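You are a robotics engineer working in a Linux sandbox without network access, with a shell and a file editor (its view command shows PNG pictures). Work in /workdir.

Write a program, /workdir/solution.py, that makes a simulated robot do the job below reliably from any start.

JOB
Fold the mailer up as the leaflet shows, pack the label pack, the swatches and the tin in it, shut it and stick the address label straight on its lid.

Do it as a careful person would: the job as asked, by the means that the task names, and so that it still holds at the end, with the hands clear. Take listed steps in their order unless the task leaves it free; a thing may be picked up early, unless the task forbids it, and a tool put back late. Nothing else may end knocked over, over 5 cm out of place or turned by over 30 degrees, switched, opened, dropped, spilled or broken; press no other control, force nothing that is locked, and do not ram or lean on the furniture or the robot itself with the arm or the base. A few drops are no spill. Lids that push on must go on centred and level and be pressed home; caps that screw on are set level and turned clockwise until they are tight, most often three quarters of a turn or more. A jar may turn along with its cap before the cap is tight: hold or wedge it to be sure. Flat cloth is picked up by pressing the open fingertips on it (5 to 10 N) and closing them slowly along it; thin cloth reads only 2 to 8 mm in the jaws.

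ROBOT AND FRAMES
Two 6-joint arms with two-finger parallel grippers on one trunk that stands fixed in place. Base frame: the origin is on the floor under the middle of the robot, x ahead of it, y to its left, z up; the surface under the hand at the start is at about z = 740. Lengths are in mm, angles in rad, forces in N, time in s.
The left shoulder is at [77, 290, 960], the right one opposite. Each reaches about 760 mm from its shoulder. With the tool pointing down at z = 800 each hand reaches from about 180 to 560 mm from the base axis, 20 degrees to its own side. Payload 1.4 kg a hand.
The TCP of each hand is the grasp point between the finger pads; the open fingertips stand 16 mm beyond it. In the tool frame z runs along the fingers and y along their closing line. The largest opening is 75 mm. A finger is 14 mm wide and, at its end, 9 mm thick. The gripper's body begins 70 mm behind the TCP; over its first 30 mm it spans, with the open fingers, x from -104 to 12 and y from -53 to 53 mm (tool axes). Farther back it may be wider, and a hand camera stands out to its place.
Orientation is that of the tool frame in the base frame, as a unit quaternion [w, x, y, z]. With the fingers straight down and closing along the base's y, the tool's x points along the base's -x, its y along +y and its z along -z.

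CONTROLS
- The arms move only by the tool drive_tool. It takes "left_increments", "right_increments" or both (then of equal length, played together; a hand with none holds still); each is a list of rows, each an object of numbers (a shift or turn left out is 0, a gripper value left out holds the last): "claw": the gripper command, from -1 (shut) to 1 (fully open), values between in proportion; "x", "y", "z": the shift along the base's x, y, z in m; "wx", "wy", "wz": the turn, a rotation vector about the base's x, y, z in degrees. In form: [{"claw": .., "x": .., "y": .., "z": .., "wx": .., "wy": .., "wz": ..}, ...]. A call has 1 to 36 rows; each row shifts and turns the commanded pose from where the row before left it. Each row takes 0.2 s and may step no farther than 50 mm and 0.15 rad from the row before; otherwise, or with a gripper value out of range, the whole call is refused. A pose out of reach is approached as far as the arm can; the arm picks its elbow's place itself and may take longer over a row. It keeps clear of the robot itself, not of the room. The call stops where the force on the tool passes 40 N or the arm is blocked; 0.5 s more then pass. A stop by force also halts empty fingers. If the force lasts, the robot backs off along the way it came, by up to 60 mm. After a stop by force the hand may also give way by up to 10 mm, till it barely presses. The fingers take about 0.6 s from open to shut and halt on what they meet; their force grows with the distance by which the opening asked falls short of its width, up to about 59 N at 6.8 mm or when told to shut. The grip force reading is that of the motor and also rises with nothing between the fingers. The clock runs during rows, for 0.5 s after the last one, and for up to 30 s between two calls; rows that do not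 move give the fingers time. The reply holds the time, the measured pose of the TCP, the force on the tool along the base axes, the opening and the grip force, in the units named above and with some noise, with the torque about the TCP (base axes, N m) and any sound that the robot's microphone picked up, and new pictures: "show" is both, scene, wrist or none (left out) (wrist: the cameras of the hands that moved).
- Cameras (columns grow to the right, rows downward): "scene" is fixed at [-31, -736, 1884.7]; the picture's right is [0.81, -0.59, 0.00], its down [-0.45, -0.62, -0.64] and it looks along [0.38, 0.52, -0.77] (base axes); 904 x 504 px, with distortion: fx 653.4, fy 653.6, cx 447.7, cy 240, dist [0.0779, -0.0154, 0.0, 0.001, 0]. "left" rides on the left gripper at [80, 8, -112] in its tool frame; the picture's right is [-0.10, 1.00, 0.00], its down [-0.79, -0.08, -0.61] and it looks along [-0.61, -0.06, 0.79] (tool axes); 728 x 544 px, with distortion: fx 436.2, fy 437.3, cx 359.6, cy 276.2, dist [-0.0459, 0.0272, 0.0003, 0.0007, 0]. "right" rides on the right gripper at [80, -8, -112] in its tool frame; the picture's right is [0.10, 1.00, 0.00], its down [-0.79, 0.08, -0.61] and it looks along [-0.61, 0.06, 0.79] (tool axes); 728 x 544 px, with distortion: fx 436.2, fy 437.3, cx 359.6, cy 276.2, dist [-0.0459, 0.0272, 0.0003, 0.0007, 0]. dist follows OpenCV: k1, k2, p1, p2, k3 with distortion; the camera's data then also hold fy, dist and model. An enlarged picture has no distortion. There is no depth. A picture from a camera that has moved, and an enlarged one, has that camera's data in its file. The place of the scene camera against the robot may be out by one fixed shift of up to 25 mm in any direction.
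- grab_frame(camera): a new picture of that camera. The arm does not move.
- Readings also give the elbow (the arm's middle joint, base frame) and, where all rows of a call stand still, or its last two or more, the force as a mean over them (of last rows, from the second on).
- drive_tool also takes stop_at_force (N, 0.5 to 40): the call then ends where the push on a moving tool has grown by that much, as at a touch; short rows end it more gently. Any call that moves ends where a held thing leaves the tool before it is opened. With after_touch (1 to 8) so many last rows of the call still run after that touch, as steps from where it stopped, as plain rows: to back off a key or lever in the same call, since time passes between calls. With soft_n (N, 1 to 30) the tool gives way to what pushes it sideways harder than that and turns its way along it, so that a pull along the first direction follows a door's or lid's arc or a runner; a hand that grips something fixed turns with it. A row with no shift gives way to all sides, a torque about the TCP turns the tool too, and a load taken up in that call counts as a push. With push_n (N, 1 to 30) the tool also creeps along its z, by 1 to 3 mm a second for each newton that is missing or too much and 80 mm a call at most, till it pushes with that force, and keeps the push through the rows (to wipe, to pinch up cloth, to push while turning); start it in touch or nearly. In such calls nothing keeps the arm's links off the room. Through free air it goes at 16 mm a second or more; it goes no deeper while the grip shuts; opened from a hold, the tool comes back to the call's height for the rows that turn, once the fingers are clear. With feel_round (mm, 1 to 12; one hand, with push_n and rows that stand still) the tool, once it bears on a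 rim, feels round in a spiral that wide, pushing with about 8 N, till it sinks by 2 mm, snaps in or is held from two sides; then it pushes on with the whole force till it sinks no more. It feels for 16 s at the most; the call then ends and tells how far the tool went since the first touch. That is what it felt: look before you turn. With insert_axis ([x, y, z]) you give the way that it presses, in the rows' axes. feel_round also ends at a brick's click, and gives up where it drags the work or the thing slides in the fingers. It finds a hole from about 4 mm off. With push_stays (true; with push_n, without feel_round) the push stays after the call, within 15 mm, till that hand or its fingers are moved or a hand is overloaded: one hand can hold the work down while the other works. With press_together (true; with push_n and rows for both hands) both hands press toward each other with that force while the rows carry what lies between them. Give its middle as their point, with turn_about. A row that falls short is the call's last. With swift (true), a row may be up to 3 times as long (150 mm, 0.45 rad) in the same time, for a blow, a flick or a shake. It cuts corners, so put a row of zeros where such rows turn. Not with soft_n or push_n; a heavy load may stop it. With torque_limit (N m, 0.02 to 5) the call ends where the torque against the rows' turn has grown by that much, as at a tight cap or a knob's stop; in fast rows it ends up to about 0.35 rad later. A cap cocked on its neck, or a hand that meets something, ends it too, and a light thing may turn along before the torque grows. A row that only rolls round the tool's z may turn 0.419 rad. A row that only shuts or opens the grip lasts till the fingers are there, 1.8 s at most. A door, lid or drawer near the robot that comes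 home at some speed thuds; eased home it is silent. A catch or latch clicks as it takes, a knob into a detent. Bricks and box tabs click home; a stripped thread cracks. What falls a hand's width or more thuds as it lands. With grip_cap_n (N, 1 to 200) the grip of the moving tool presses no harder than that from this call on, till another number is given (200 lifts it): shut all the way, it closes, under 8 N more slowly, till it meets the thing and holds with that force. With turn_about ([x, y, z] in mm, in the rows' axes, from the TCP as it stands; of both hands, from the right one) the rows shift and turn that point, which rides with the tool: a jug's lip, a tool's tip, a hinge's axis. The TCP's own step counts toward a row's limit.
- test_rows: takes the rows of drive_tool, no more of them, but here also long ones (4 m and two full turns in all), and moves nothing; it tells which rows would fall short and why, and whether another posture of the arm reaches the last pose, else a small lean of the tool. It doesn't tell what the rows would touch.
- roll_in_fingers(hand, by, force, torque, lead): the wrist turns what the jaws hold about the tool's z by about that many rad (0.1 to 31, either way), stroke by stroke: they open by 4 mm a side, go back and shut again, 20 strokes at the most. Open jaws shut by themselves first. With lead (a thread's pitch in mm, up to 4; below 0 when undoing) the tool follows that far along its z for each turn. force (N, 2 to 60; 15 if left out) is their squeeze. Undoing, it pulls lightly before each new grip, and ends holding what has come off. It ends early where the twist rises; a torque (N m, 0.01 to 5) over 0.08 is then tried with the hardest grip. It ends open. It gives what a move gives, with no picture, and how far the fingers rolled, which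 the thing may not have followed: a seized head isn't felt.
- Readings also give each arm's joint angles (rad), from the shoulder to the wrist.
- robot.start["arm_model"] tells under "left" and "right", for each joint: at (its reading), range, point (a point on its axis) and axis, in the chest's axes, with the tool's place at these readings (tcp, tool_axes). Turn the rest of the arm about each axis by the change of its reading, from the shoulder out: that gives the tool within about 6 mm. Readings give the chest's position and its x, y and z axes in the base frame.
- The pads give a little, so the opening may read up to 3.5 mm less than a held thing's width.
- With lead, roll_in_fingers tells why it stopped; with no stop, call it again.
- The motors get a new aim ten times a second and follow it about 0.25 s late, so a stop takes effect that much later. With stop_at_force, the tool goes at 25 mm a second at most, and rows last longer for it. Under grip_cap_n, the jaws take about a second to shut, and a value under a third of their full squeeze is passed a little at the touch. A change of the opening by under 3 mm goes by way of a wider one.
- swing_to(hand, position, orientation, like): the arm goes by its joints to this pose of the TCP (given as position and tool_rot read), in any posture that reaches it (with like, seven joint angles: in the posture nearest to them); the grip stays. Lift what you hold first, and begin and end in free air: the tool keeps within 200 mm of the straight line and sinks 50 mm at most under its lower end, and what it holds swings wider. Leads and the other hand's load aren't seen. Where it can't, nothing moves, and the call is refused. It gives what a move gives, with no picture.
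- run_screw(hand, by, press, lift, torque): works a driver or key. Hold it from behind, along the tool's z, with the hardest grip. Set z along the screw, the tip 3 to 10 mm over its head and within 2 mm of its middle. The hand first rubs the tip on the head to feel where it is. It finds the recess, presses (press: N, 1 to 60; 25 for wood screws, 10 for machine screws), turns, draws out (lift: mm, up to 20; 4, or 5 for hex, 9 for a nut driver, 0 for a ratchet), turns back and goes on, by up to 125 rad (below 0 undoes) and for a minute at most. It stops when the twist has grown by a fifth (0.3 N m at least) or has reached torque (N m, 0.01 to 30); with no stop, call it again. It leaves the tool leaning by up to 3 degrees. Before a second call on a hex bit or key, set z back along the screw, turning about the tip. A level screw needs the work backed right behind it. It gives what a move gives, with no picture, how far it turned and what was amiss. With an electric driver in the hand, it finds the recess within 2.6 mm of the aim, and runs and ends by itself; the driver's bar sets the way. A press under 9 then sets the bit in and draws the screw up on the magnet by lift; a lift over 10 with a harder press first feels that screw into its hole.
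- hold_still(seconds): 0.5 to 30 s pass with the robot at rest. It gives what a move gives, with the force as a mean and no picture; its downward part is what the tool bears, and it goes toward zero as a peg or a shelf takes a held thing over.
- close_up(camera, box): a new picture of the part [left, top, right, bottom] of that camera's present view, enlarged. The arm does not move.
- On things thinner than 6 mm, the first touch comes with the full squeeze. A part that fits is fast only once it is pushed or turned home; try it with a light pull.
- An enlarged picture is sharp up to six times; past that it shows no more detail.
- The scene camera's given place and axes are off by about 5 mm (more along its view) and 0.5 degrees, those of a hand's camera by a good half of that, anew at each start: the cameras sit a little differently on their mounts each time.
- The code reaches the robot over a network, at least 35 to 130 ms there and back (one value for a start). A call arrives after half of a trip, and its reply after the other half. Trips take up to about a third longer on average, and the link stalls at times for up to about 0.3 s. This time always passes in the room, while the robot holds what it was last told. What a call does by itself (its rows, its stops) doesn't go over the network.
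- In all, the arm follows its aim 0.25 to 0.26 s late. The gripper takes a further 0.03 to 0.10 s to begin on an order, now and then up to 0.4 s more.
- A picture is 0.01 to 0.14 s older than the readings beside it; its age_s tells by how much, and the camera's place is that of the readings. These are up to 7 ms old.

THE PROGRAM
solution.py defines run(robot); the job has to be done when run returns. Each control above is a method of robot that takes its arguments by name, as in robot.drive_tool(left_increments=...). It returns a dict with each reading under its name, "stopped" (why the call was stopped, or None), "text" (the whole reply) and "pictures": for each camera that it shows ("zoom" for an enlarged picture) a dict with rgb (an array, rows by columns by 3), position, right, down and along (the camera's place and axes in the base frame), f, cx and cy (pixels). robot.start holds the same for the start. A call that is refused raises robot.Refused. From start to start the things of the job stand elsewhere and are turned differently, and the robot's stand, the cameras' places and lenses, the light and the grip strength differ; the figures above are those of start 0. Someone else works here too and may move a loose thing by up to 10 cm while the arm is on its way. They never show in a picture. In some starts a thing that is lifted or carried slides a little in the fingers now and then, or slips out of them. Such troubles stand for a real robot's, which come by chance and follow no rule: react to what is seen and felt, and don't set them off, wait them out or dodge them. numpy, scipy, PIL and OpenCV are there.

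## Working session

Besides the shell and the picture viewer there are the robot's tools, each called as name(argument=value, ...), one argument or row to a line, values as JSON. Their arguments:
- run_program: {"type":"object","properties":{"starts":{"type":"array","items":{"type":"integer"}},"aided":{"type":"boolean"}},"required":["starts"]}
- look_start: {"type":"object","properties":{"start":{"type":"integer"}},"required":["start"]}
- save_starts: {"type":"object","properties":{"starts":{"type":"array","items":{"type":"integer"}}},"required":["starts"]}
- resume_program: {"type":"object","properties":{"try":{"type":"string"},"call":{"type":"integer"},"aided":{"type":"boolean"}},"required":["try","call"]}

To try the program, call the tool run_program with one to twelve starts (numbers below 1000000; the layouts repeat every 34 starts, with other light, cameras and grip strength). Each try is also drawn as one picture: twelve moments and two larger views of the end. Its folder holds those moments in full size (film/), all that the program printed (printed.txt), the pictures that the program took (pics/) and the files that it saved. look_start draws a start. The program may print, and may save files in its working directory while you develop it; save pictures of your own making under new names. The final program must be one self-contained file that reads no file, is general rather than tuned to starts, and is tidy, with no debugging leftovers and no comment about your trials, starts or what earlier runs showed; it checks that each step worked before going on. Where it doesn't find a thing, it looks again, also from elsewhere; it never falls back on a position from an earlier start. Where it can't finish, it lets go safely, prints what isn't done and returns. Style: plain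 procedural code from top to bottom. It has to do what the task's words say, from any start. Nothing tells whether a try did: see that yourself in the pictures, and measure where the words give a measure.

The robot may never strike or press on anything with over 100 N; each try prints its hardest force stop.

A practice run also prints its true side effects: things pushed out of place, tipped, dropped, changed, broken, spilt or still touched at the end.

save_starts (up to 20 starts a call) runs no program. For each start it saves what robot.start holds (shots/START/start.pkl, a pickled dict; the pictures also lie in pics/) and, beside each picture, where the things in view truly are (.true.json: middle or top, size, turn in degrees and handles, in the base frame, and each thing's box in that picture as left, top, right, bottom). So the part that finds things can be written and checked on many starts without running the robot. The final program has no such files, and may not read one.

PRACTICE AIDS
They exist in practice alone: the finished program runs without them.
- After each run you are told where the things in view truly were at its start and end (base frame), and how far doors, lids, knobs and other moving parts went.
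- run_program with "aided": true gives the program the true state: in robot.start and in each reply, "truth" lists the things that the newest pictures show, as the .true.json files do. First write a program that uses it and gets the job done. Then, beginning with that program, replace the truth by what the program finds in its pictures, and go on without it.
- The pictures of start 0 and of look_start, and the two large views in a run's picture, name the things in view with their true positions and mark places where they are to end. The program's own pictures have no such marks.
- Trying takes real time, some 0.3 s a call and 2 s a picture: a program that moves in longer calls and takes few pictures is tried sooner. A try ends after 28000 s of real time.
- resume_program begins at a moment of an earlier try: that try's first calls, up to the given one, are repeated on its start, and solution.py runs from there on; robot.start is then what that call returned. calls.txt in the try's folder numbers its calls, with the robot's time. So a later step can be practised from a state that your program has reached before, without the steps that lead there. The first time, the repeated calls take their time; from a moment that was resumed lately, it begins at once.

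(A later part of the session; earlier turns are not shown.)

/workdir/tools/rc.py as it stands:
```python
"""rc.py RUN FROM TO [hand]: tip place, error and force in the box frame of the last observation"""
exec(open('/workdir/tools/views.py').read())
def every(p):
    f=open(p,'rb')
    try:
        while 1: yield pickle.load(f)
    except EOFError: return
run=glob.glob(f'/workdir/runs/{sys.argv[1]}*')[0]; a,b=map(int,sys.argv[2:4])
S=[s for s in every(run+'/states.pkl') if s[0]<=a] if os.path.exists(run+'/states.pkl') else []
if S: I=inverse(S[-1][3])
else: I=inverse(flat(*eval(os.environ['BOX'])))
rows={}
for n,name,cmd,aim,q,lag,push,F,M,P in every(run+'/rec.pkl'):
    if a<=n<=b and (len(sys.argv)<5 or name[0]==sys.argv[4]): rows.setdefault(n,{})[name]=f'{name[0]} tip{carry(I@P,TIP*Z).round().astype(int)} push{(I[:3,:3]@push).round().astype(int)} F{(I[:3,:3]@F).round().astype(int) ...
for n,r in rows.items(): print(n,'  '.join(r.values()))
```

run_program(
  starts=[11,16,20,30,9,40,35,44],
  aided=true,
)

```text
start 11: the program ran to its end; ended at 1201 s after 739 calls; force stops 0; side effects: none; picture: runs/093_start11/film.png
truly, at the start (base frame, mm): mailer middle [441.0, -57.0, 741.0], turned -83.0 degrees; label pack middle [423.0, 314.0, 748.0], turned 87.0 degrees; mailer inside top [445.0, -57.0, 743.0], turned -83.0 degrees; swatches middle [578.0, 320.0, 748.0], turned -114.0 degrees; tin middle [422.0, -369.0, 748.0], turned 1.0 degrees; address label middle [692.0, -259.0, 815.0], turned -72.0 degrees; mailer left front ear middle [338.0, 53.0, 741.0], turned to -0.0 degrees (shut 90.0, open 0.0); mailer left wall top middle [422.0, 106.0, 741.0], turned to 0.0 degrees (shut 90.0, open 0.0); mailer left inner wall middle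 [418.0, 140.0, 741.0], turned to 0.0 degrees (shut 90.0, open 0.0); mailer left outer wall middle [426.0, 72.0, 741.0], turned to -0.0 degrees (shut 90.0, open 0.0); mailer right front ear middle [367.0, -188.0, 741.0], turned to -0.0 degrees (shut 90.0, open 0.0); mailer front wall middle [352.0, -68.0, 741.0], turned to -0.0 degrees (shut 90.0, open 0.0); mailer right outer wall middle [457.0, -186.0, 741.0], turned to -0.0 degrees (shut 90.0, open 0.0); mailer left back ear middle [515.0, 74.0, 741.0], turned to 0.0 degrees (shut 90.0, open 0.0); mailer right wall top middle [461.0, -221.0, 741.0], turned to 0.0 degrees (shut 90.0, open 0.0); mailer right inner wall middle [465.0, -255.0, 741.0], turned to 0.0 degrees (shut 90.0, open 0.0)
truly, at the end (base frame, mm): mailer middle [415.0, -21.0, 741.0], turned -77.0 degrees; address label middle [417.0, -47.0, 804.0], turned -78.0 degrees; mailer right wall top middle [436.0, -114.0, 805.0], turned to 78.5 degrees (shut 90.0, open 0.0); mailer right front ear middle [404.0, -121.0, 772.0], turned to 89.5 degrees (shut 90.0, open 0.0); mailer left wall top middle [393.0, 72.0, 805.0], turned to 79.1 degrees (shut 90.0, open 0.0); mailer right outer wall middle [437.0, -117.0, 773.0], turned to 89.7 degrees (shut 90.0, open 0.0); mailer right inner wall middle [435.0, -110.0, 775.0], turned to 101.7 degrees (shut 90.0, open 0.0); mailer right lid wing middle [437.0, -106.0, 779.0], turned to 88.0 degrees (shut 90.0, open 0.0); mailer left outer wall middle [392.0, 75.0, 773.0], turned to 89.7 degrees (shut 90.0, open 0.0); mailer left inner wall middle [394.0, 69.0, 775.0], turned to 100.9 degrees (shut 90.0, open 0.0); mailer right back ear middle [468.0, -106.0, 772.0], turned to 89.5 degrees (shut 90.0, open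 0.0); mailer front wall middle [357.0, -34.0, 773.0], turned to 89.3 degrees (shut 90.0, open 0.0); mailer tuck flap middle [361.0, -33.0, 772.0], turned to 86.7 degrees (shut 90.0, open 0.0); mailer lid middle [417.0, -20.0, 802.0], turned to 92.7 degrees (shut 90.0, open 0.0); mailer back wall middle [472.0, -7.0, 773.0], turned to 89.6 degrees (shut 90.0, open 0.0); label feeder middle [721.0, -249.0, 777.0], turned -72.0 degrees
truly, parts that move: mailer left front ear turns from 90 (shut) to 0 (open) degrees: -0 at the start, -66.9 to 168.4 on the way, 89.5 at the end; mailer left wall top turns from 90 (shut) to 0 (open) degrees: 0 at the start, 0 to 84.6 on the way, 79.1 at the end; mailer left inner wall turns from 90 (shut) to 0 (open) degrees: 0 at the start, -0.4 to 129.9 on the way, 100.9 at the end; mailer left outer wall turns from 90 (shut) to 0 (open) degrees: -0 at the start, -0.5 to 90.5 on the way, 89.7 at the end; mailer right front ear turns from 90 (shut) to 0 (open) degrees: -0 at the start, -61.4 to 170.6 on the way, 89.5 at the end; mailer front wall turns from 90 (shut) to 0 (open) degrees: -0 at the start, -0 to 157.8 on the way, 89.3 at the end; mailer right outer wall turns from 90 (shut) to 0 (open) degrees: -0 at the start, -0.2 to 90.5 on the way, 89.7 at the end; mailer left back ear turns from 90 (shut) to 0 (open) degrees: 0 at the start, -0.1 to 172 on the way, 89.5 at the end

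start 16: the program ran to its end; ended at 1294 s after 738 calls; force stops 1, the hardest at 40 N; side effects: none; picture: runs/093_start16/film.png
truly, at the start (base frame, mm): mailer middle [443.0, -51.0, 741.0], turned -108.0 degrees; label pack middle [632.0, 241.0, 748.0], turned 166.0 degrees; mailer inside top [447.0, -52.0, 743.0], turned -108.0 degrees; swatches middle [427.0, 273.0, 748.0], turned 85.0 degrees; tin middle [677.0, -335.0, 748.0], turned 93.0 degrees; address label middle [446.0, -418.0, 815.0], turned -73.0 degrees; mailer left front ear middle [395.0, 92.0, 741.0], turned to -0.0 degrees (shut 90.0, open 0.0); mailer front wall middle [357.0, -23.0, 741.0], turned to 0.0 degrees (shut 90.0, open 0.0); label feeder middle [475.0, -409.0, 777.0], turned -73.0 degrees; mailer left outer wall middle [483.0, 73.0, 741.0], turned to -0.0 degrees (shut 90.0, open 0.0); mailer left wall top middle [494.0, 106.0, 741.0], turned to 0.0 degrees (shut 90.0, open 0.0); mailer left inner wall middle [504.0, 138.0, 741.0], turned to 0.0 degrees (shut 90.0, open 0.0); mailer right front ear middle [321.0, -139.0, 741.0], turned to -0.0 degrees (shut 90.0, open 0.0); mailer left back ear middle [565.0, 37.0, 741.0], turned to 0.0 degrees (shut 90.0, open 0.0); mailer back wall middle [529.0, -79.0, 741.0], turned to -0.0 degrees (shut 90.0, open 0.0); mailer right outer wall middle [403.0, -175.0, 741.0], turned to -0.0 degrees (shut 90.0, open 0.0)
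truly, at the end (base frame, mm): mailer middle [424.0, -9.0, 741.0], turned -75.0 degrees; address label middle [431.0, -38.0, 804.0], turned -77.0 degrees; label feeder middle [475.0, -409.0, 777.0], turned -73.0 degrees; mailer right wall top middle [448.0, -101.0, 805.0], turned to 79.0 degrees (shut 90.0, open 0.0); mailer right front ear middle [416.0, -110.0, 772.0], turned to 89.5 degrees (shut 90.0, open 0.0); mailer left wall top middle [399.0, 83.0, 805.0], turned to 79.2 degrees (shut 90.0, open 0.0); mailer right outer wall middle [449.0, -104.0, 773.0], turned to 89.7 degrees (shut 90.0, open 0.0); mailer right inner wall middle [447.0, -98.0, 775.0], turned to 101.3 degrees (shut 90.0, open 0.0); mailer right lid wing middle [450.0, -93.0, 779.0], turned to 87.9 degrees (shut 90.0, open 0.0); mailer left outer wall middle [398.0, 86.0, 773.0], turned to 89.7 degrees (shut 90.0, open 0.0); mailer left inner wall middle [400.0, 79.0, 775.0], turned to 100.9 degrees (shut 90.0, open 0.0); mailer right back ear middle [481.0, -92.0, 772.0], turned to 89.5 degrees (shut 90.0, open 0.0); mailer front wall middle [366.0, -25.0, 773.0], turned to 89.7 degrees (shut 90.0, open 0.0); mailer tuck flap middle [371.0, -24.0, 772.0], turned to 85.3 degrees (shut 90.0, open 0.0); mailer lid middle [427.0, -8.0, 802.0], turned to 94.0 degrees (shut 90.0, open 0.0); mailer back wall middle [481.0, 6.0, 773.0], turned to 88.3 degrees (shut 90.0, open 0.0)
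truly, parts that move: mailer left front ear turns from 90 (shut) to 0 (open) degrees: -0 at the start, -59.8 to 172 on the way, 89.5 at the end; mailer front wall turns from 90 (shut) to 0 (open) degrees: 0 at the start, 0 to 157.1 on the way, 89.7 at the end; mailer left outer wall turns from 90 (shut) to 0 (open) degrees: -0 at the start, -0.2 to 90.5 on the way, 89.7 at the end; mailer left wall top turns from 90 (shut) to 0 (open) degrees: 0 at the start, 0 to 84.3 on the way, 79.2 at the end; mailer left inner wall turns from 90 (shut) to 0 (open) degrees: 0 at the start, -0.3 to 128.9 on the way, 100.9 at the end; mailer right front ear turns from 90 (shut) to 0 (open) degrees: -0 at the start, -63 to 169.8 on the way, 89.5 at the end; mailer left back ear turns from 90 (shut) to 0 (open) degrees: 0 at the start, 0 to 172 on the way, 89.5 at the end; mailer back wall turns from 90 (shut) to 0 (open) degrees: -0 at the start, -0.2 to 92.3 on the way, 88.3 at the end

start 20: the program ran to its end; ended at 1370 s after 818 calls; force stops 0; side effects: none; picture: runs/093_start20/film.png
truly, at the start (base frame, mm): mailer middle [418.0, 111.0, 741.0], turned -90.0 degrees; label pack middle [442.0, 464.0, 748.0], turned 64.0 degrees; mailer inside top [422.0, 111.0, 743.0], turned -90.0 degrees; swatches middle [354.0, 425.0, 748.0], turned -79.0 degrees; tin middle [679.0, -48.0, 748.0], turned 143.0 degrees; address label middle [494.0, -282.0, 815.0], turned -104.0 degrees; mailer left front ear middle [329.0, 232.0, 741.0], turned to -0.0 degrees (shut 90.0, open 0.0); mailer left wall top middle [418.0, 276.0, 741.0], turned to 0.0 degrees (shut 90.0, open 0.0); mailer left outer wall middle [418.0, 241.0, 741.0], turned to -0.0 degrees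 (shut 90.0, open 0.0); mailer left inner wall middle [417.0, 310.0, 741.0], turned to 0.0 degrees (shut 90.0, open 0.0); label feeder middle [524.0, -290.0, 777.0], turned -104.0 degrees; mailer front wall middle [328.0, 111.0, 741.0], turned to 0.0 degrees (shut 90.0, open 0.0); mailer left back ear middle [507.0, 233.0, 741.0], turned to 0.0 degrees (shut 90.0, open 0.0); mailer back wall middle [509.0, 112.0, 741.0], turned to -0.0 degrees (shut 90.0, open 0.0); mailer right front ear middle [329.0, -10.0, 741.0], turned to -0.0 degrees (shut 90.0, open 0.0); mailer right inner wall middle [419.0, -88.0, 741.0], turned to 0.0 degrees (shut 90.0, open 0.0)
truly, at the end (base frame, mm): mailer middle [425.0, -13.0, 741.0], turned -73.0 degrees; address label middle [436.0, -39.0, 804.0], turned -74.0 degrees; label feeder middle [524.0, -290.0, 777.0], turned -104.0 degrees; mailer right wall top middle [453.0, -104.0, 805.0], turned to 77.8 degrees (shut 90.0, open 0.0); mailer left wall top middle [398.0, 78.0, 805.0], turned to 79.7 degrees (shut 90.0, open 0.0); mailer right front ear middle [421.0, -114.0, 772.0], turned to 89.5 degrees (shut 90.0, open 0.0); mailer right outer wall middle [454.0, -107.0, 773.0], turned to 89.7 degrees (shut 90.0, open 0.0); mailer left outer wall middle [397.0, 81.0, 773.0], turned to 89.6 degrees (shut 90.0, open 0.0); mailer right inner wall middle [452.0, -101.0, 775.0], turned to 102.5 degrees (shut 90.0, open 0.0); mailer right lid wing middle [457.0, -95.0, 779.0], turned to 87.9 degrees (shut 90.0, open 0.0); mailer left inner wall middle [399.0, 75.0, 775.0], turned to 99.5 degrees (shut 90.0, open 0.0); mailer left back ear middle [432.0, 88.0, 774.0], turned to 89.5 degrees (shut 90.0, open 0.0); mailer right back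 ear middle [487.0, -94.0, 774.0], turned to 89.5 degrees (shut 90.0, open 0.0); mailer front wall middle [368.0, -30.0, 773.0], turned to 89.3 degrees (shut 90.0, open 0.0); mailer tuck flap middle [375.0, -28.0, 772.0], turned to 83.4 degrees (shut 90.0, open 0.0); mailer lid middle [432.0, -11.0, 802.0], turned to 96.9 degrees (shut 90.0, open 0.0)
truly, parts that move: mailer left front ear turns from 90 (shut) to 0 (open) degrees: -0 at the start, -60.1 to 172 on the way, 89.5 at the end; mailer left wall top turns from 90 (shut) to 0 (open) degrees: 0 at the start, -1.1 to 82.9 on the way, 79.7 at the end; mailer left outer wall turns from 90 (shut) to 0 (open) degrees: -0 at the start, -4.7 to 90.4 on the way, 89.6 at the end; mailer left inner wall turns from 90 (shut) to 0 (open) degrees: 0 at the start, -0.3 to 128.2 on the way, 99.5 at the end; mailer front wall turns from 90 (shut) to 0 (open) degrees: 0 at the start, 0 to 155.4 on the way, 89.3 at the end; mailer left back ear turns from 90 (shut) to 0 (open) degrees: 0 at the start, 0 to 172 on the way, 89.5 at the end; mailer back wall turns from 90 (shut) to 0 (open) degrees: -0 at the start, -0.3 to 92.3 on the way, 85.3 at the end; mailer right front ear turns from 90 (shut) to 0 (open) degrees: -0 at the start, -52.9 to 167.5 on the way, 89.5 at the end

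start 30: the program ran to its end; ended at 1445 s after 917 calls; force stops 2, the hardest at 40 N; side effects: sample label is still touched; picture: runs/093_start30/film.png
truly, at the start (base frame, mm): mailer middle [466.0, -32.0, 741.0], turned 9.0 degrees; label pack middle [253.0, 518.0, 748.0], turned 10.0 degrees; mailer inside top [465.0, -28.0, 743.0], turned 9.0 degrees; swatches middle [242.0, 392.0, 748.0], turned -77.0 degrees; tin middle [322.0, -301.0, 748.0], turned 101.0 degrees; address label middle [476.0, -290.0, 815.0], turned -90.0 degrees; mailer left lid wing middle [330.0, 130.0, 741.0], turned to 0.0 degrees (shut 90.0, open 0.0); mailer tuck flap middle [427.0, 230.0, 741.0], turned to -0.0 degrees (shut 90.0, open 0.0); mailer lid middle [439.0, 146.0, 741.0], turned to -0.0 degrees (shut 90.0, open 0.0); mailer left front ear middle [359.0, -138.0, 741.0], turned to -0.0 degrees (shut 90.0, open 0.0); mailer left wall top middle [303.0, -56.0, 741.0], turned to 0.0 degrees (shut 90.0, open 0.0); mailer left inner wall middle [269.0, -61.0, 741.0], turned to 0.0 degrees (shut 90.0, open 0.0); mailer left outer wall middle [337.0, -51.0, 741.0], turned to -0.0 degrees (shut 90.0, open 0.0); mailer left back ear middle [333.0, 38.0, 741.0], turned to 0.0 degrees (shut 90.0, open 0.0); mailer back wall middle [453.0, 58.0, 741.0], turned to -0.0 degrees (shut 90.0, open 0.0); mailer front wall middle [479.0, -121.0, 741.0], turned to 0.0 degrees (shut 90.0, open 0.0)
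truly, at the end (base frame, mm): mailer middle [431.0, -7.0, 741.0], turned -75.0 degrees; address label middle [390.0, -288.0, 908.0], turned 63.0 degrees; label feeder middle [506.0, -290.0, 777.0], turned -90.0 degrees; mailer left wall top middle [407.0, 85.0, 805.0], turned to 78.8 degrees (shut 90.0, open 0.0); mailer right wall top middle [456.0, -99.0, 805.0], turned to 81.4 degrees (shut 90.0, open 0.0); mailer right front ear middle [424.0, -107.0, 772.0], turned to 89.5 degrees (shut 90.0, open 0.0); mailer left outer wall middle [406.0, 88.0, 773.0], turned to 89.7 degrees (shut 90.0, open 0.0); mailer left lid wing middle [412.0, 78.0, 782.0], turned to 88.8 degrees (shut 90.0, open 0.0); mailer left inner wall middle [408.0, 82.0, 775.0], turned to 100.6 degrees (shut 90.0, open 0.0); mailer right outer wall middle [457.0, -102.0, 773.0], turned to 89.6 degrees (shut 90.0, open 0.0); mailer right lid wing middle [457.0, -91.0, 782.0], turned to 89.0 degrees (shut 90.0, open 0.0); mailer right inner wall middle [455.0, -95.0, 775.0], turned to 97.9 degrees (shut 90.0, open 0.0); mailer right back ear middle [489.0, -90.0, 773.0], turned to 89.5 degrees (shut 90.0, open 0.0); mailer tuck flap middle [379.0, -21.0, 779.0], turned to 88.0 degrees (shut 90.0, open 0.0); mailer front wall middle [374.0, -22.0, 773.0], turned to 89.2 degrees (shut 90.0, open 0.0); mailer lid middle [435.0, -6.0, 806.0], turned to 91.2 degrees (shut 90.0, open 0.0)
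truly, parts that move: mailer left lid wing turns from 90 (shut) to 0 (open) degrees: 0 at the start, -1.8 to 89.1 on the way, 88.8 at the end; mailer tuck flap turns from 90 (shut) to 0 (open) degrees: -0 at the start, -0 to 157.1 on the way, 88 at the end; mailer lid turns from 90 (shut) to 0 (open) degrees: -0 at the start, -10.2 to 95.6 on the way, 91.2 at the end; mailer left front ear turns from 90 (shut) to 0 (open) degrees: -0 at the start, -63.4 to 171.4 on the way, 89.5 at the end; mailer left wall top turns from 90 (shut) to 0 (open) degrees: 0 at the start, -1 to 81.6 on the way, 78.8 at the end; mailer left inner wall turns from 90 (shut) to 0 (open) degrees: 0 at the start, 0 to 124.6 on the way, 100.6 at the end; mailer left outer wall turns from 90 (shut) to 0 (open) degrees: -0 at the start, -0.1 to 90.5 on the way, 89.7 at the end; mailer left back ear turns from 90 (shut) to 0 (open) degrees: 0 at the start, 0 to 172 on the way, 89.5 at the end

start 9: the program ran to its end; ended at 1147 s after 700 calls; force stops 1, the hardest at 40 N; side effects: sample label is still touched; picture: runs/093_start9/film.png
truly, at the start (base frame, mm): mailer middle [429.0, 29.0, 741.0], turned 113.0 degrees; label pack middle [491.0, 328.0, 748.0], turned 41.0 degrees; mailer inside top [425.0, 27.0, 743.0], turned 113.0 degrees; swatches middle [392.0, 389.0, 748.0], turned 68.0 degrees; tin middle [267.0, -252.0, 748.0], turned -166.0 degrees; address label middle [394.0, -382.0, 815.0], turned -94.0 degrees; mailer right wall top middle [366.0, 181.0, 741.0], turned to 0.0 degrees (shut 90.0, open 0.0); mailer right outer wall middle [379.0, 149.0, 741.0], turned to -0.0 degrees (shut 90.0, open 0.0); mailer right inner wall middle [353.0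, 213.0, 741.0], turned to 0.0 degrees (shut 90.0, open 0.0); mailer right back ear middle [300.0, 106.0, 741.0], turned to 0.0 degrees (shut 90.0, open 0.0); mailer right front ear middle [465.0, 175.0, 741.0], turned to -0.0 degrees (shut 90.0, open 0.0); mailer lid middle [263.0, -40.0, 741.0], turned to -0.0 degrees (shut 90.0, open 0.0); mailer right lid wing middle [221.0, 62.0, 741.0], turned to 0.0 degrees (shut 90.0, open 0.0); mailer tuck flap middle [185.0, -73.0, 741.0], turned to -0.0 degrees (shut 90.0, open 0.0); mailer back wall middle [345.0, -6.0, 741.0], turned to -0.0 degrees (shut 90.0, open 0.0); mailer left lid wing middle [305.0, -142.0, 741.0], turned to 0.0 degrees (shut 90.0, open 0.0)
truly, at the end (base frame, mm): mailer middle [331.0, -46.0, 741.0], turned -74.0 degrees; address label middle [395.0, -284.0, 916.0], turned 62.0 degrees; mailer left wall top middle [305.0, 46.0, 805.0], turned to 79.5 degrees (shut 90.0, open 0.0); mailer lid middle [334.0, -45.0, 802.0], turned to 93.3 degrees (shut 90.0, open 0.0); mailer left lid wing middle [310.0, 39.0, 779.0], turned to 88.4 degrees (shut 90.0, open 0.0); mailer left inner wall middle [306.0, 42.0, 775.0], turned to 100.3 degrees (shut 90.0, open 0.0); mailer back wall middle [389.0, -30.0, 773.0], turned to 89.0 degrees (shut 90.0, open 0.0); mailer left outer wall middle [304.0, 49.0, 773.0], turned to 89.7 degrees (shut 90.0, open 0.0); mailer tuck flap middle [278.0, -61.0, 772.0], turned to 86.1 degrees (shut 90.0, open 0.0); mailer front wall middle [275.0, -62.0, 773.0], turned to 90.0 degrees (shut 90.0, open 0.0); mailer right wall top middle [357.0, -137.0, 805.0], turned to 79.4 degrees (shut 90.0, open 0.0); mailer right lid wing middle [358.0, -130.0, 779.0], turned to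 87.9 degrees (shut 90.0, open 0.0); mailer right inner wall middle [356.0, -134.0, 775.0], turned to 100.9 degrees (shut 90.0, open 0.0); label feeder middle [425.0, -384.0, 777.0], turned -94.0 degrees; mailer right back ear middle [389.0, -128.0, 772.0], turned to 89.5 degrees (shut 90.0, open 0.0); mailer right outer wall middle [358.0, -141.0, 773.0], turned to 89.7 degrees (shut 90.0, open 0.0)
truly, parts that move: mailer right wall top turns from 90 (shut) to 0 (open) degrees: 0 at the start, 0 to 84.6 on the way, 79.4 at the end; mailer right outer wall turns from 90 (shut) to 0 (open) degrees: -0 at the start, -0.2 to 90.5 on the way, 89.7 at the end; mailer right inner wall turns from 90 (shut) to 0 (open) degrees: 0 at the start, 0 to 135.6 on the way, 100.9 at the end; mailer right back ear turns from 90 (shut) to 0 (open) degrees: 0 at the start, 0 to 172 on the way, 89.5 at the end; mailer right front ear turns from 90 (shut) to 0 (open) degrees: -0 at the start, -63.8 to 172 on the way, 89.5 at the end; mailer lid turns from 90 (shut) to 0 (open) degrees: -0 at the start, -10.3 to 98.4 on the way, 93.3 at the end; mailer right lid wing turns from 90 (shut) to 0 (open) degrees: 0 at the start, -2.2 to 88.6 on the way, 87.9 at the end; mailer tuck flap turns from 90 (shut) to 0 (open) degrees: -0 at the start, -0 to 155.3 on the way, 86.1 at the end

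start 40: the program ran to its end; ended at 1172 s after 694 calls; force stops 0; side effects: none; picture: runs/093_start40/film.png
truly, at the start (base frame, mm): mailer middle [507.0, 55.0, 741.0], turned 142.0 degrees; label pack middle [387.0, 394.0, 748.0], turned 154.0 degrees; mailer inside top [504.0, 52.0, 743.0], turned 142.0 degrees; swatches middle [638.0, 220.0, 748.0], turned 76.0 degrees; tin middle [346.0, -279.0, 748.0], turned 167.0 degrees; address label middle [564.0, -402.0, 815.0], turned -102.0 degrees; mailer tuck flap middle [342.0, -152.0, 741.0], turned to -0.0 degrees (shut 90.0, open 0.0); mailer right inner wall middle [351.0, 179.0, 741.0], turned to 0.0 degrees (shut 90.0, open 0.0); mailer right wall top middle [378.0, 158.0, 741.0], turned to 0.0 degrees (shut 90.0, open 0.0); mailer lid middle [395.0, -85.0, 741.0], turned to -0.0 degrees (shut 90.0, open 0.0); mailer right back ear middle [356.0, 61.0, 741.0], turned to 0.0 degrees (shut 90.0, open 0.0); mailer right outer wall middle [405.0, 136.0, 741.0], turned to -0.0 degrees (shut 90.0, open 0.0); mailer right lid wing middle [308.0, -17.0, 741.0], turned to 0.0 degrees (shut 90.0, open 0.0); mailer left lid wing middle [481.0, -154.0, 741.0], turned to 0.0 degrees (shut 90.0, open 0.0); mailer right front ear middle [467.0, 201.0, 741.0], turned to -0.0 degrees (shut 90.0, open 0.0); mailer back wall middle [450.0, -16.0, 741.0], turned to -0.0 degrees (shut 90.0, open 0.0)
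truly, at the end (base frame, mm): mailer middle [447.0, 4.0, 741.0], turned -74.0 degrees; address label middle [455.0, -17.0, 803.0], turned -74.0 degrees; mailer left wall top middle [421.0, 96.0, 805.0], turned to 76.9 degrees (shut 90.0, open 0.0); mailer right wall top middle [474.0, -87.0, 805.0], turned to 79.1 degrees (shut 90.0, open 0.0); mailer right front ear middle [443.0, -96.0, 772.0], turned to 89.5 degrees (shut 90.0, open 0.0); mailer left outer wall middle [420.0, 99.0, 773.0], turned to 89.7 degrees (shut 90.0, open 0.0); mailer left inner wall middle [422.0, 92.0, 775.0], turned to 102.8 degrees (shut 90.0, open 0.0); mailer left back ear middle [455.0, 106.0, 774.0], turned to 89.5 degrees (shut 90.0, open 0.0); mailer right outer wall middle [475.0, -90.0, 773.0], turned to 89.6 degrees (shut 90.0, open 0.0); mailer right inner wall middle [473.0, -83.0, 775.0], turned to 100.2 degrees (shut 90.0, open 0.0); mailer right lid wing middle [481.0, -77.0, 778.0], turned to 89.0 degrees (shut 90.0, open 0.0); mailer right back ear middle [509.0, -77.0, 774.0], turned to 89.5 degrees (shut 90.0, open 0.0); mailer front wall middle [391.0, -12.0, 773.0], turned to 89.4 degrees (shut 90.0, open 0.0); mailer tuck flap middle [397.0, -10.0, 772.0], turned to 80.2 degrees (shut 90.0, open 0.0); label feeder middle [593.0, -408.0, 777.0], turned -103.0 degrees; mailer lid middle [456.0, 7.0, 802.0], turned to 98.6 degrees (shut 90.0, open 0.0)
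truly, parts that move: mailer tuck flap turns from 90 (shut) to 0 (open) degrees: -0 at the start, -0 to 156.5 on the way, 80.2 at the end; mailer right inner wall turns from 90 (shut) to 0 (open) degrees: 0 at the start, -0.1 to 131.4 on the way, 100.2 at the end; mailer right wall top turns from 90 (shut) to 0 (open) degrees: 0 at the start, -0.2 to 83.2 on the way, 79.1 at the end; mailer lid turns from 90 (shut) to 0 (open) degrees: -0 at the start, -8.2 to 98.6 on the way, 98.6 at the end; mailer right back ear turns from 90 (shut) to 0 (open) degrees: 0 at the start, 0 to 172 on the way, 89.5 at the end; mailer right outer wall turns from 90 (shut) to 0 (open) degrees: -0 at the start, -0.1 to 90.5 on the way, 89.6 at the end; mailer right lid wing turns from 90 (shut) to 0 (open) degrees: 0 at the start, -3 to 89.1 on the way, 89 at the end; mailer left lid wing turns from 90 (shut) to 0 (open) degrees: 0 at the start, -4.1 to 90 on the way, 88.4 at the end

start 35: the program ran to its end; ended at 1304 s after 774 calls; force stops 0; side effects: none; picture: runs/093_start35/film.png
truly, at the start (base frame, mm): mailer middle [365.0, -107.0, 741.0], turned -114.0 degrees; label pack middle [576.0, 150.0, 748.0], turned 25.0 degrees; mailer inside top [369.0, -109.0, 743.0], turned -114.0 degrees; swatches middle [352.0, 240.0, 748.0], turned -102.0 degrees; tin middle [427.0, -458.0, 748.0], turned 49.0 degrees; address label middle [593.0, -404.0, 815.0], turned -112.0 degrees; mailer left front ear middle [334.0, 40.0, 741.0], turned to -0.0 degrees (shut 90.0, open 0.0); mailer front wall middle [283.0, -70.0, 741.0], turned to 0.0 degrees (shut 90.0, open 0.0); mailer left outer wall middle [419.0, 11.0, 741.0], turned to -0.0 degrees (shut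 90.0, open 0.0); mailer left wall top middle [433.0, 43.0, 741.0], turned to 0.0 degrees (shut 90.0, open 0.0); mailer left inner wall middle [447.0, 74.0, 741.0], turned to 0.0 degrees (shut 90.0, open 0.0); mailer right front ear middle [234.0, -181.0, 741.0], turned to -0.0 degrees (shut 90.0, open 0.0); mailer left back ear middle [497.0, -33.0, 741.0], turned to 0.0 degrees (shut 90.0, open 0.0); mailer back wall middle [448.0, -145.0, 741.0], turned to -0.0 degrees (shut 90.0, open 0.0); mailer right inner wall middle [283.0, -289.0, 741.0], turned to 0.0 degrees (shut 90.0, open 0.0); mailer right outer wall middle [312.0, -226.0, 741.0], turned to -0.0 degrees (shut 90.0, open 0.0)
truly, at the end (base frame, mm): mailer middle [433.0, -9.0, 741.0], turned -73.0 degrees; address label middle [439.0, -29.0, 804.0], turned -74.0 degrees; mailer left wall top middle [406.0, 82.0, 805.0], turned to 79.3 degrees (shut 90.0, open 0.0); mailer right wall top middle [460.0, -101.0, 805.0], turned to 80.8 degrees (shut 90.0, open 0.0); mailer left outer wall middle [405.0, 85.0, 773.0], turned to 89.7 degrees (shut 90.0, open 0.0); mailer right outer wall middle [461.0, -104.0, 773.0], turned to 89.6 degrees (shut 90.0, open 0.0); mailer right inner wall middle [459.0, -97.0, 775.0], turned to 98.5 degrees (shut 90.0, open 0.0); mailer left inner wall middle [407.0, 79.0, 775.0], turned to 100.5 degrees (shut 90.0, open 0.0); mailer right lid wing middle [462.0, -92.0, 779.0], turned to 89.0 degrees (shut 90.0, open 0.0); mailer right back ear middle [493.0, -91.0, 773.0], turned to 89.5 degrees (shut 90.0, open 0.0); mailer front wall middle [377.0, -26.0, 773.0], turned to 89.9 degrees (shut 90.0, open 0.0); mailer tuck flap middle [381.0, -25.0, 772.0], turned to 85.0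 degrees (shut 90.0, open 0.0); mailer lid middle [437.0, -8.0, 802.0], turned to 94.3 degrees (shut 90.0, open 0.0); label feeder middle [621.0, -416.0, 777.0], turned -112.0 degrees; mailer back wall middle [491.0, 8.0, 773.0], turned to 88.0 degrees (shut 90.0, open 0.0)
truly, parts that move: mailer left front ear turns from 90 (shut) to 0 (open) degrees: -0 at the start, -55.9 to 169.7 on the way, 89.5 at the end; mailer front wall turns from 90 (shut) to 0 (open) degrees: 0 at the start, 0 to 156.1 on the way, 89.9 at the end; mailer left outer wall turns from 90 (shut) to 0 (open) degrees: -0 at the start, -0.2 to 90.5 on the way, 89.7 at the end; mailer left wall top turns from 90 (shut) to 0 (open) degrees: 0 at the start, 0 to 84.6 on the way, 79.3 at the end; mailer left inner wall turns from 90 (shut) to 0 (open) degrees: 0 at the start, 0 to 131 on the way, 100.5 at the end; mailer right front ear turns from 90 (shut) to 0 (open) degrees: -0 at the start, -62.2 to 172 on the way, 89.5 at the end; mailer left back ear turns from 90 (shut) to 0 (open) degrees: 0 at the start, 0 to 172 on the way, 89.5 at the end; mailer back wall turns from 90 (shut) to 0 (open) degrees: -0 at the start, -0.1 to 92.3 on the way, 88 at the end

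start 44: the program ran to its end; ended at 1272 s after 738 calls; force stops 0; side effects: none; picture: runs/093_start44/film.png
truly, at the start (base frame, mm): mailer middle [293.0, -72.0, 741.0], turned -99.0 degrees; label pack middle [514.0, 242.0, 748.0], turned 31.0 degrees; mailer inside top [297.0, -73.0, 743.0], turned -99.0 degrees; swatches middle [457.0, 159.0, 748.0], turned -9.0 degrees; tin middle [560.0, -284.0, 748.0], turned 165.0 degrees; address label middle [506.0, -445.0, 815.0], turned -80.0 degrees; mailer left wall top middle [320.0, 90.0, 741.0], turned to 0.0 degrees (shut 90.0, open 0.0); mailer left outer wall middle [314.0, 56.0, 741.0], turned to -0.0 degrees (shut 90.0, open 0.0); mailer right back ear middle [362.0, -206.0, 741.0], turned to 0.0 degrees (shut 90.0, open 0.0); mailer left inner wall middle [325.0, 124.0, 741.0], turned to 0.0 degrees (shut 90.0, open 0.0); mailer right outer wall middle [272.0, -201.0, 741.0], turned to -0.0 degrees (shut 90.0, open 0.0); mailer right wall top middle [267.0, -235.0, 741.0], turned to 0.0 degrees (shut 90.0, open 0.0); mailer left back ear middle [401.0, 33.0, 741.0], turned to 0.0 degrees (shut 90.0, open 0.0); mailer right inner wall middle [261.0, -269.0, 741.0], turned to 0.0 degrees (shut 90.0, open 0.0); mailer left front ear middle [225.0, 62.0, 741.0], turned to -0.0 degrees (shut 90.0, open 0.0); mailer right lid wing middle [453.0, -210.0, 741.0], turned to 0.0 degrees (shut 90.0, open 0.0)
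truly, at the end (base frame, mm): mailer middle [416.0, -20.0, 741.0], turned -76.0 degrees; address label middle [417.0, -45.0, 804.0], turned -76.0 degrees; mailer right wall top middle [439.0, -113.0, 805.0], turned to 78.8 degrees (shut 90.0, open 0.0); mailer left wall top middle [393.0, 72.0, 805.0], turned to 76.7 degrees (shut 90.0, open 0.0); mailer right outer wall middle [440.0, -116.0, 773.0], turned to 89.7 degrees (shut 90.0, open 0.0); mailer right inner wall middle [438.0, -109.0, 775.0], turned to 101.0 degrees (shut 90.0, open 0.0); mailer right lid wing middle [440.0, -105.0, 779.0], turned to 88.4 degrees (shut 90.0, open 0.0); mailer left outer wall middle [392.0, 75.0, 773.0], turned to 89.7 degrees (shut 90.0, open 0.0); mailer left inner wall middle [393.0, 69.0, 775.0], turned to 103.1 degrees (shut 90.0, open 0.0); mailer right back ear middle [471.0, -105.0, 772.0], turned to 89.5 degrees (shut 90.0, open 0.0); label feeder middle [536.0, -440.0, 777.0], turned -80.0 degrees; mailer front wall middle [358.0, -35.0, 773.0], turned to 89.6 degrees (shut 90.0, open 0.0); mailer tuck flap middle [362.0, -34.0, 772.0], turned to 86.4 degrees (shut 90.0, open 0.0); mailer lid middle [418.0, -20.0, 802.0], turned to 93.0 degrees (shut 90.0, open 0.0); mailer back wall middle [473.0, -6.0, 773.0], turned to 89.3 degrees (shut 90.0, open 0.0); leaflet middle [761.0, 244.0, 873.0], turned -90.0 degrees
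truly, parts that move: mailer left wall top turns from 90 (shut) to 0 (open) degrees: 0 at the start, 0 to 81.4 on the way, 76.7 at the end; mailer left outer wall turns from 90 (shut) to 0 (open) degrees: -0 at the start, -0.2 to 90.5 on the way, 89.7 at the end; mailer right back ear turns from 90 (shut) to 0 (open) degrees: 0 at the start, 0 to 172 on the way, 89.5 at the end; mailer left inner wall turns from 90 (shut) to 0 (open) degrees: 0 at the start, -0.1 to 129.6 on the way, 103.1 at the end; mailer right outer wall turns from 90 (shut) to 0 (open) degrees: -0 at the start, -0.2 to 90.7 on the way, 89.7 at the end; mailer right wall top turns from 90 (shut) to 0 (open) degrees: 0 at the start, 0 to 82.8 on the way, 78.8 at the end; mailer left back ear turns from 90 (shut) to 0 (open) degrees: 0 at the start, 0 to 172 on the way, 89.5 at the end; mailer right inner wall turns from 90 (shut) to 0 (open) degrees: 0 at the start, -0.3 to 125.6 on the way, 101 at the end
```

```bash
cd /workdir; for s in 30 9; do echo "## $s"; n=$(grep -n ' pressed ' runs/093_start$s/log.txt | head -1 | cut -d: -f1); tail -n +$n runs/093_start$s/log.txt | sed 's/ F[=~]9.* box=/ box=/; s/ F[=~]8.* box=/ box=/' | cut -c1-190; done; cat ov
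```

```text
## 30
[663 1091s] pressed  r:tip[  9.2 -36.2  61.5] err[ 2.7 12.9 -4.1] F[-0.1 -2.9 11.7] w54 box=[380, 5, 741],-90,t0
[669 1106s] ==> (372,1,-89) sh0.81 OFF[ 3.2 -0. ] 0.8 t0 front:83!89 lid:95 tuck:81!87 w-:85!89 i-:95!100
[680 1126s] ==> (433,-12,-75) sh0.87 lid:92 tuck:78!87 w-:85!89 i-:95!100
[686 1135s] label fit 0.98 [-0.9 -2.5  0.1]
[686 1135s] label vs truth [-1.9  2.3  0.1] 0.5
[699 1151s] gripped  r:tip[264.9 -72.5  84.9] err[-0.8  3.5  9.9] F[-0.2 -2.2  3. ] w0 box=[440, -11, 741],-75,t0
[714 1168s]    ~ 2.70 times; it has an f, cx and cy of its own
[714 1168s] hangs 1.0 [ 0.6 53.3 11.1] -1.0
[714 1168s]    label-goal [  1.8  11.8 108. ] -1.0 [ 76. 140.]
[721 1176s] down  r:tip[ 23.2 -34.8  80.7] err[2.2 3.5 2.6] F[1.3 0.9 3.2] w0 box=[442, -9, 741],-75,t0
[721 1176s]    label-goal [ 7.9 -0.2 71. ] -1.0 [66. 76.]
[723 1180s]    ~ stopped in row 6 (left hand): the force on the tool passed its limit at 40 N (the readings are from after the stop); the commanded pose is now the measured one
[725 1182s] TROUBLE stick_label () the arm was stopped: stopped in row 6 (left hand): the force on the tool passed its limit at 40 N (the reading
[733 1195s] ==> (376,-27,-77) sh0.84 lid:93 tuck:81!88 w-:87 i-:96!100 w+:101!89
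[746 1220s] ==> (424,-9,-75) sh0.82 lid:91 tuck:79!88 i-:96!101 w+:101!89
[752 1229s] label fit 0.2 [-22.9  18.9 -14.3]
[772 1254s] SEEK FAILED address label
[778 1262s] label fit 0.1 [-11.3  12.1   0. ]
[798 1288s] SEEK FAILED address label
[804 1296s] label fit 0.1 [-15.8  12.5   0. ]
[824 1321s] SEEK FAILED address label
[824 1321s] TROUBLE stick_label () the address label could not be made out
[830 1326s] ==> (422,-9,-75) sh0.88 lid:92 tuck:79!88 w-:104!89 i-:96!101 w+:140!89
[836 1340s] label fit 0.17 [-7.8 21.7 -2.3]
[856 1365s] SEEK FAILED address label
[862 1373s] label fit 0.19 [16.6 23.5 -3.1]
[882 1398s] SEEK FAILED address label
[888 1406s] label fit 0.1 [-11.   10.7  -0.1]
[908 1431s] SEEK FAILED address label
[908 1431s] TROUBLE stick_label () the address label could not be made out
[914 1437s] ==> (423,-9,-75) sh0.83 lid:90 tuck:80!88 w-:125!89 i-:96!101 w+:19!89
[914 1437s] SAID Giving up: could not lay the address label on the lid. Not done: stick the address label on.
[917 1445s] END box=[431, -7, 741],-75,t0
## 9
[609 995s] pressed  r:tip[  9.6 -35.2  60.3] err[ 3.1 11.9 -5.2] F[ 0.8 -2.7 15.4] w54 box=[395, -2, 741],-91,t0
[615 1010s] ==> (388,0,-90) sh0.89 lid:97 tuck:78!83
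[626 1031s] ==> (432,-11,-75) sh0.86 front:95!90 lid:96 tuck:74!83
[632 1040s] label fit 0.97 [ 0.  -1.3 -0. ]
[632 1040s] label vs truth [-3.   3.7 -0. ] 0.1
[642 1054s] gripped  r:tip[ 329.6 -169.2   86. ] err[ 1.8  3.8 11.5] F[-1.4 -7.3  7.1] w0 box=[439, -16, 741],-75,t0
[656 1071s]    ~ 2.76 times; it has an f, cx and cy of its own
[656 1071s] hangs 1.0 [ 6.9 52.2 12.3] -1.1
[656 1071s]    label-goal [  5.8   7.6 110. ] -2.0 [ 78. 141.]
[663 1079s] down  r:tip[ 16.7 -33.2  82.8] err[1.8 1.  5.5] F[0.1 0.7 3.4] w0 box=[439, -16, 741],-75,t0
[663 1079s]    label-goal [ 4.  -3.3 74. ] -1.0 [66. 82.]
[672 1101s] steep  r:tip[10.6 -3.4 87.8] err[-4.2 26.2 20.4] F[ 1.4 -1.5  5.9] w10 box=[439, -16, 741],-75,t0
[672 1101s]    label-goal [ 2.5 10.5 80. ] 0.0 [63. 98.]
[675 1106s] free  r:tip[ 15.8 -44.4 127.7] err[ 0.8 -2.7 -6.3] F[-0.3 -0.  -2.8] w34 box=[439, -16, 741],-75,t0
[675 1106s]    label-goal [  3.5  29.9 102. ] 0.0 [ 67. 138.]
[679 1114s] ==> (347,-31,-75) sh0.86 lid:93 tuck:79!86
[689 1136s] ==> (325,-43,-74) sh0.77 front:94!90 lid:94 tuck:82!86 i-:96!100 t+:84!79 i+:96!101
[697 1145s] final label 0.0 [0. 0. 0.] -0.0
[697 1145s]    label-goal [227.5  -7.5 176. ] -44.0 [115. 236.]
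[697 1145s] SAID Giving up: the address label does not lie straight in its place. Not done: stick the address label on.
[700 1147s] END box=[331, -46, 741],-74,t0
#!/usr/bin/env python3
"""ov RUN [all]: one-screen overview of the runs' logs"""
import sys,glob,re,collections
for d in sorted(glob.glob(f'/workdir/runs/{sys.argv[1]}*'),key=lambda d:int(d.split('start')[-1])):
    L=open(d+'/log.txt').read().split('\n'); s=int(d.split('start')[-1]); print('##',s,f'(layout {s%34})'); held=0
    for l in L:
        if 'held thing' in l: held+=1; continue
        if '~ stopped' in l or 'stops so far' in l or 'out of reach' in l and 'short by' not in l or 'times; it has' in l or '~ heard: click' in l: continue
        if re.search('survey|TROUBLE|EXC|SAID|SEEK|thud|crack|short by|final label|slide stopped| END|inside.*None',l) or len(sys.argv)>2 and re.search(sys.argv[2],l):
            l=l.replace('the arm was stopped: ','').replace('the force on the tool passed its limit at ','').replace('out of reach, approached as far as the arm can','')
            if ' END' in l: l=re.sub(r' [lr][fb]e.\S+| [lr][OI].\S+','',l)
            print('  ',l[:150].replace('  ',' '))
    g=[l for l in L if 'label-goal' in l]
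    if g: print('   ',g[-1].split(']',1)[1].strip())
```

```bash
cd /workdir; python3 -W ignore tools/rc.py 093_start9 633 675 r | cut -c1-150; echo; python3 -W ignore tools/rc.py 093_start30 719 726 | cut -c1-150; for s in 11 16 20 40 35 44; do grep -E 'gripped  r|down  r|steep  r|free  r' runs/093_start$s/log.txt | sed 's/ F[=~].*//' | cut -c10-100; done
```

```text
633 r tip[ 318 -204  145] push[0 0 0] F[1 1 0] w25.4
634 r tip[ 308 -211   64] push[0 0 0] F[0 0 0] w25.4
635 r tip[ 329 -195   84] push[0 0 0] F[ 1  0 -2] w25.4
636 r tip[ 319 -201   74] push[0 0 0] F[ 0 -1  1] w25.4
637 r tip[ 328 -174   72] push[0 0 0] F[-1 -3  0] w25.4
638 r tip[ 330 -173   75] push[0 0 0] F[ 1  1 -2] w25.4
639 r tip[ 328 -175   72] push[0 0 0] F[1 0 0] w25.4
640 r tip[ 329 -173   75] push[0 0 0] F[ 2  2 -1] w25.4
641 r tip[ 330 -169   86] push[0 0 0] F[-1 -7  7] w0.1
643 r tip[ 336 -153  154] push[0 0 0] F[ 0 -1 -1] w0.1
644 r tip[ 19 -19 166] push[0 0 0] F[ 1 -2  1] w0.1
645 r tip[ 22 -19 132] push[0 0 0] F[0 0 1] w0.1
646 r tip[ 22 -17 139] push[0 0 0] F[ 0 -1 -2] w0.1
647 r tip[ 20 -12 145] push[0 0 0] F[ 0 -1 -2] w0.1
648 r tip[ 20 -14 142] push[0 0 0] F[0 1 2] w0.1
649 r tip[ 20 -15 140] push[0 0 0] F[1 1 1] w0.1
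650 r tip[ 20 -15 140] push[0 0 0] F[0 0 1] w0.1
652 r tip[ 20 -16 139] push[0 0 0] F[0 1 1] w0.1
653 r tip[ 20 -16 139] push[0 0 0] F[0 1 2] w0.1
657 r tip[ 16 -18 132] push[0 0 0] F[ 1 -1  1] w0.1
658 r tip[ 14 -15 135] push[0 0 0] F[-1  0 -2] w0.1
659 r tip[ 13 -13 141] push[0 0 0] F[ 0  0 -2] w0.1
660 r tip[ 13 -14 139] push[0 0 0] F[ 1 -2  0] w0.1
661 r tip[ 15 -14 137] push[0 0 0] F[ 1 -2  1] w0.1
662 r tip[ 17 -33  83] push[0 0 0] F[0 1 3] w0.1
664 r tip[ 17 -33  83] push[0 0 0] F[0 1 3] w0.1
665 r tip[ 17 -36  80] push[0 0 0] F[-1 -1  2] w0.1
666 r tip[ 17 -36  80] push[0 0 0] F[1 0 2] w0.1
667 r tip[ 17 -36  80] push[0 0 0] F[0 0 2] w0.1
668 r tip[ 17 -36  80] push[0 0 0] F[0 0 2] w0.1
669 r tip[ 17 -36  80] push[0 0 0] F[1 0 3] w0.1
670 r tip[ 16 -32  86] push[0 0 0] F[-1 -2 -1] w10.0
671 r tip[11 -3 88] push[0 0 0] F[ 1 -2  6] w9.9
673 r tip[ 12 -11  84] push[ 0  0 -6] F[ 3  5 10] w33.3
674 r tip[ 16 -44 128] push[0 0 0] F[ 0  0 -3] w33.6

719 l tip[-39  29 195] push[0 0 0] F[2 2 0] w0.0  r tip[ 23 -19 134] push[0 0 0] F[ 0  0 -3] w0.0
720 l tip[-39  29 196] push[0 0 0] F[2 2 0] w0.0  r tip[ 23 -35  81] push[0 0 0] F[1 1 3] w0.0
722 l tip[ 17  28 102] push[0 0 0] F[-3 -2  0] w0.0  r tip[ 23 -35  81] push[0 0 0] F[1 1 2] w0.0
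723 l tip[19 27 68] push[0 0 0] F[-1 -1  4] w13.3  r tip[ 24 -35  80] push[0 0 0] F[0 0 1] w0.0
724 l tip[19 28 68] push[0 0 0] F[-1  0  1] w13.2  r tip[ 24 -35  81] push[0 0 0] F[ 0 -1  1] w0.0
725 l tip[19 28 68] push[0 0 0] F[0 1 0] w13.2  r tip[ 24 -35  81] push[0 0 0] F[0 0 0] w0.0
726 l tip[19 28 68] push[0 0 0] F[-1  0  0] w13.2  r tip[ 24 -35  81] push[0 0 0] F[ 1 -1  1] w0.0
s] gripped  r:tip[303.3 160.6  87.1] err[ 0.9  3.9 12.1] F[ 0.4 -1.5  2.9] w0
s] down  r:tip[ 22.6 -32.   85.9] err[1.2 2.5 5.5] F[ 0.7 -0.4  3.6] w0
s] steep  r:tip[ 18.9 -23.4  77.7] err[-2.5  6.4  7.1] F[ 0.5 -3.4  3.3] w10
s] free  r:tip[ 21.4 -45.1 134. ] err[-0.  -3.2 -3.2] F[ 0.6  0.4 -1. ] w34
s] gripped  r:tip[ 401.6 -126.7   88. ] err[ 1.6  4.  12.4] F[-1.2 -2.8  3.2] w0
s] down  r:tip[ 24.9 -30.2  81.3] err[1.4 2.4 4. ] F[ 1.  -0.4  2.9] w0
s] steep  r:tip[ 22.3 -19.9  74.9] err[-1.3  8.1  7.4] F[ 1.6 -2.2  2. ] w10
s] free  r:tip[ 24.3 -40.9 133. ] err[ 0.9 -0.9 -0.9] F[ 0.  -0.3 -0.6] w34
s] gripped  r:tip[256.3 -33.5  89.1] err[ 0.1  8.3 14.2] F[-2.2 -1.6  4.1] w0
s] down  r:tip[ 24.  -32.3  80.5] err[1.9 1.6 2.9] F[0.5 0.1 1.9] w0
s] steep  r:tip[ 20.6 -22.   78.4] err[-1.6  7.3 10.6] F[ 1.1 -3.   2.9] w11
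s] free  r:tip[ 22.6 -42.7 131.9] err[ 0.6 -1.3 -2.5] F[-0.1 -0.3 -2.4] w34
s] gripped  r:tip[402.8 -24.   89.2] err[ 3.4  5.4 13.7] F[-1.  -1.2  3.2] w0
s] down  r:tip[ 19.3 -31.8  89.3] err[0.3 2.4 6. ] F[-0.1 -1.5  2.9] w0
s] steep  r:tip[ 14.8 -18.8  81.1] err[-4.2 10.7  7.6] F[ 0.6 -2.4  1.2] w11
s] free  r:tip[ 18.  -42.9 136.3] err[-1.1 -1.2 -3.8] F[-0.4 -0.1 -1.4] w33
s] gripped  r:tip[397.4  10.8  88. ] err[ 2.8  4.  11.6] F[ 0.  -0.3  2.1] w0
s] down  r:tip[ 19.5 -31.6  85. ] err[0.6 2.6 6.8] F[ 0.3 -0.5  2.5] w0
s] steep  r:tip[15.  -8.  88.2] err[-3.9 21.6 19.8] F[ 1.3 -1.7  6.7] w10
s] free  r:tip[ 20.7 -42.3 132. ] err[ 1.7 -0.7 -2.9] F[ 0.8 -0.4 -1.7] w34
s] gripped  r:tip[433.1 -85.6  87.5] err[ 2.3  2.5 11.9] F[-2.3 -2.6  2.9] w0
s] down  r:tip[ 21.7 -32.   88.5] err[2.  2.9 4.8] F[ 0.9 -0.1  4.1] w0
s] steep  r:tip[ 18.2 -25.7  78.1] err[-1.3  4.6  4.2] F[ 0.7 -3.4  1.8] w10
s] free  r:tip[ 20.4 -44.7 136.9] err[ 0.6 -2.4 -3.6] F[-0.4  0.2 -1.2] w34
```

```bash
cd /workdir; ls runs/093_start9/pics | tail -22 | grep png | tr '\n' ' '; grep -E '^ *(66[2-9]|67[0-6])\b' runs/093_start9/calls.txt | cut -c1-100
```

```text
714_scene.png 717_scene.png 720_left.png 721_right.png 730_left.png 731_right.png 734_left.png 737_left.png 738_left.png 739_zoom.png 742_scene.png 662 1078.6 s drive_tool
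663 1078.6 s grab_frame
664 1080.7 s drive_tool
665 1084.3 s drive_tool
666 1087.7 s drive_tool
667 1091.3 s drive_tool
668 1092.5 s drive_tool
669 1095.2 s drive_tool
670 1096.4 s drive_tool
671 1101.4 s drive_tool
672 1101.5 s grab_frame
673 1103.3 s drive_tool
674 1105.7 s drive_tool
675 1105.7 s grab_frame
676 1112.2 s drive_tool
```

```bash
cd /workdir; ls runs/08[6-9]*/s*.jpg runs/07[67]*/s*.jpg 2>/dev/null | grep -i -E 'steep|free|down|peel|hang|spot|grip|open' | tr '\n' ' ' | sed 's#runs/##g' | cut -c1-1500; ls runs/093_start9/*.jpg; ls runs/093_start9/film | tr '\n' ' '
```

```text
076_start7/s0510_gripped_scene.jpg 077_start7/s0523_gripped_scene.jpg 077_start7/s0538_down_scene.jpg 077_start7/s0547_open_scene.jpg 077_start7/s0552_free_scene.jpg 089_start12/s0660_hang.jpg 089_start12/s0674_down.jpg 089_start12/s0701_open.jpg 089_start12/s0706_steep.jpg 089_start12/s0711_peeled.jpg 089_start12/s0716_free.jpg 089_start4/s0648_hang.jpg 089_start4/s0662_down.jpg 089_start4/s0689_open.jpg 089_start4/s0694_steep.jpg 089_start4/s0699_peeled.jpg 089_start4/s0704_free.jpg 
runs/093_start9/s0656_spot.jpg
runs/093_start9/s0697_spot.jpg
00_0s.png 01_110s.png 02_280s.png 03_567s.png 04_682s.png 05_736s.png 06_893s.png 07_960s.png 08_966s.png 09_994s.png 10_1079s.png 11_1147s.png 
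```

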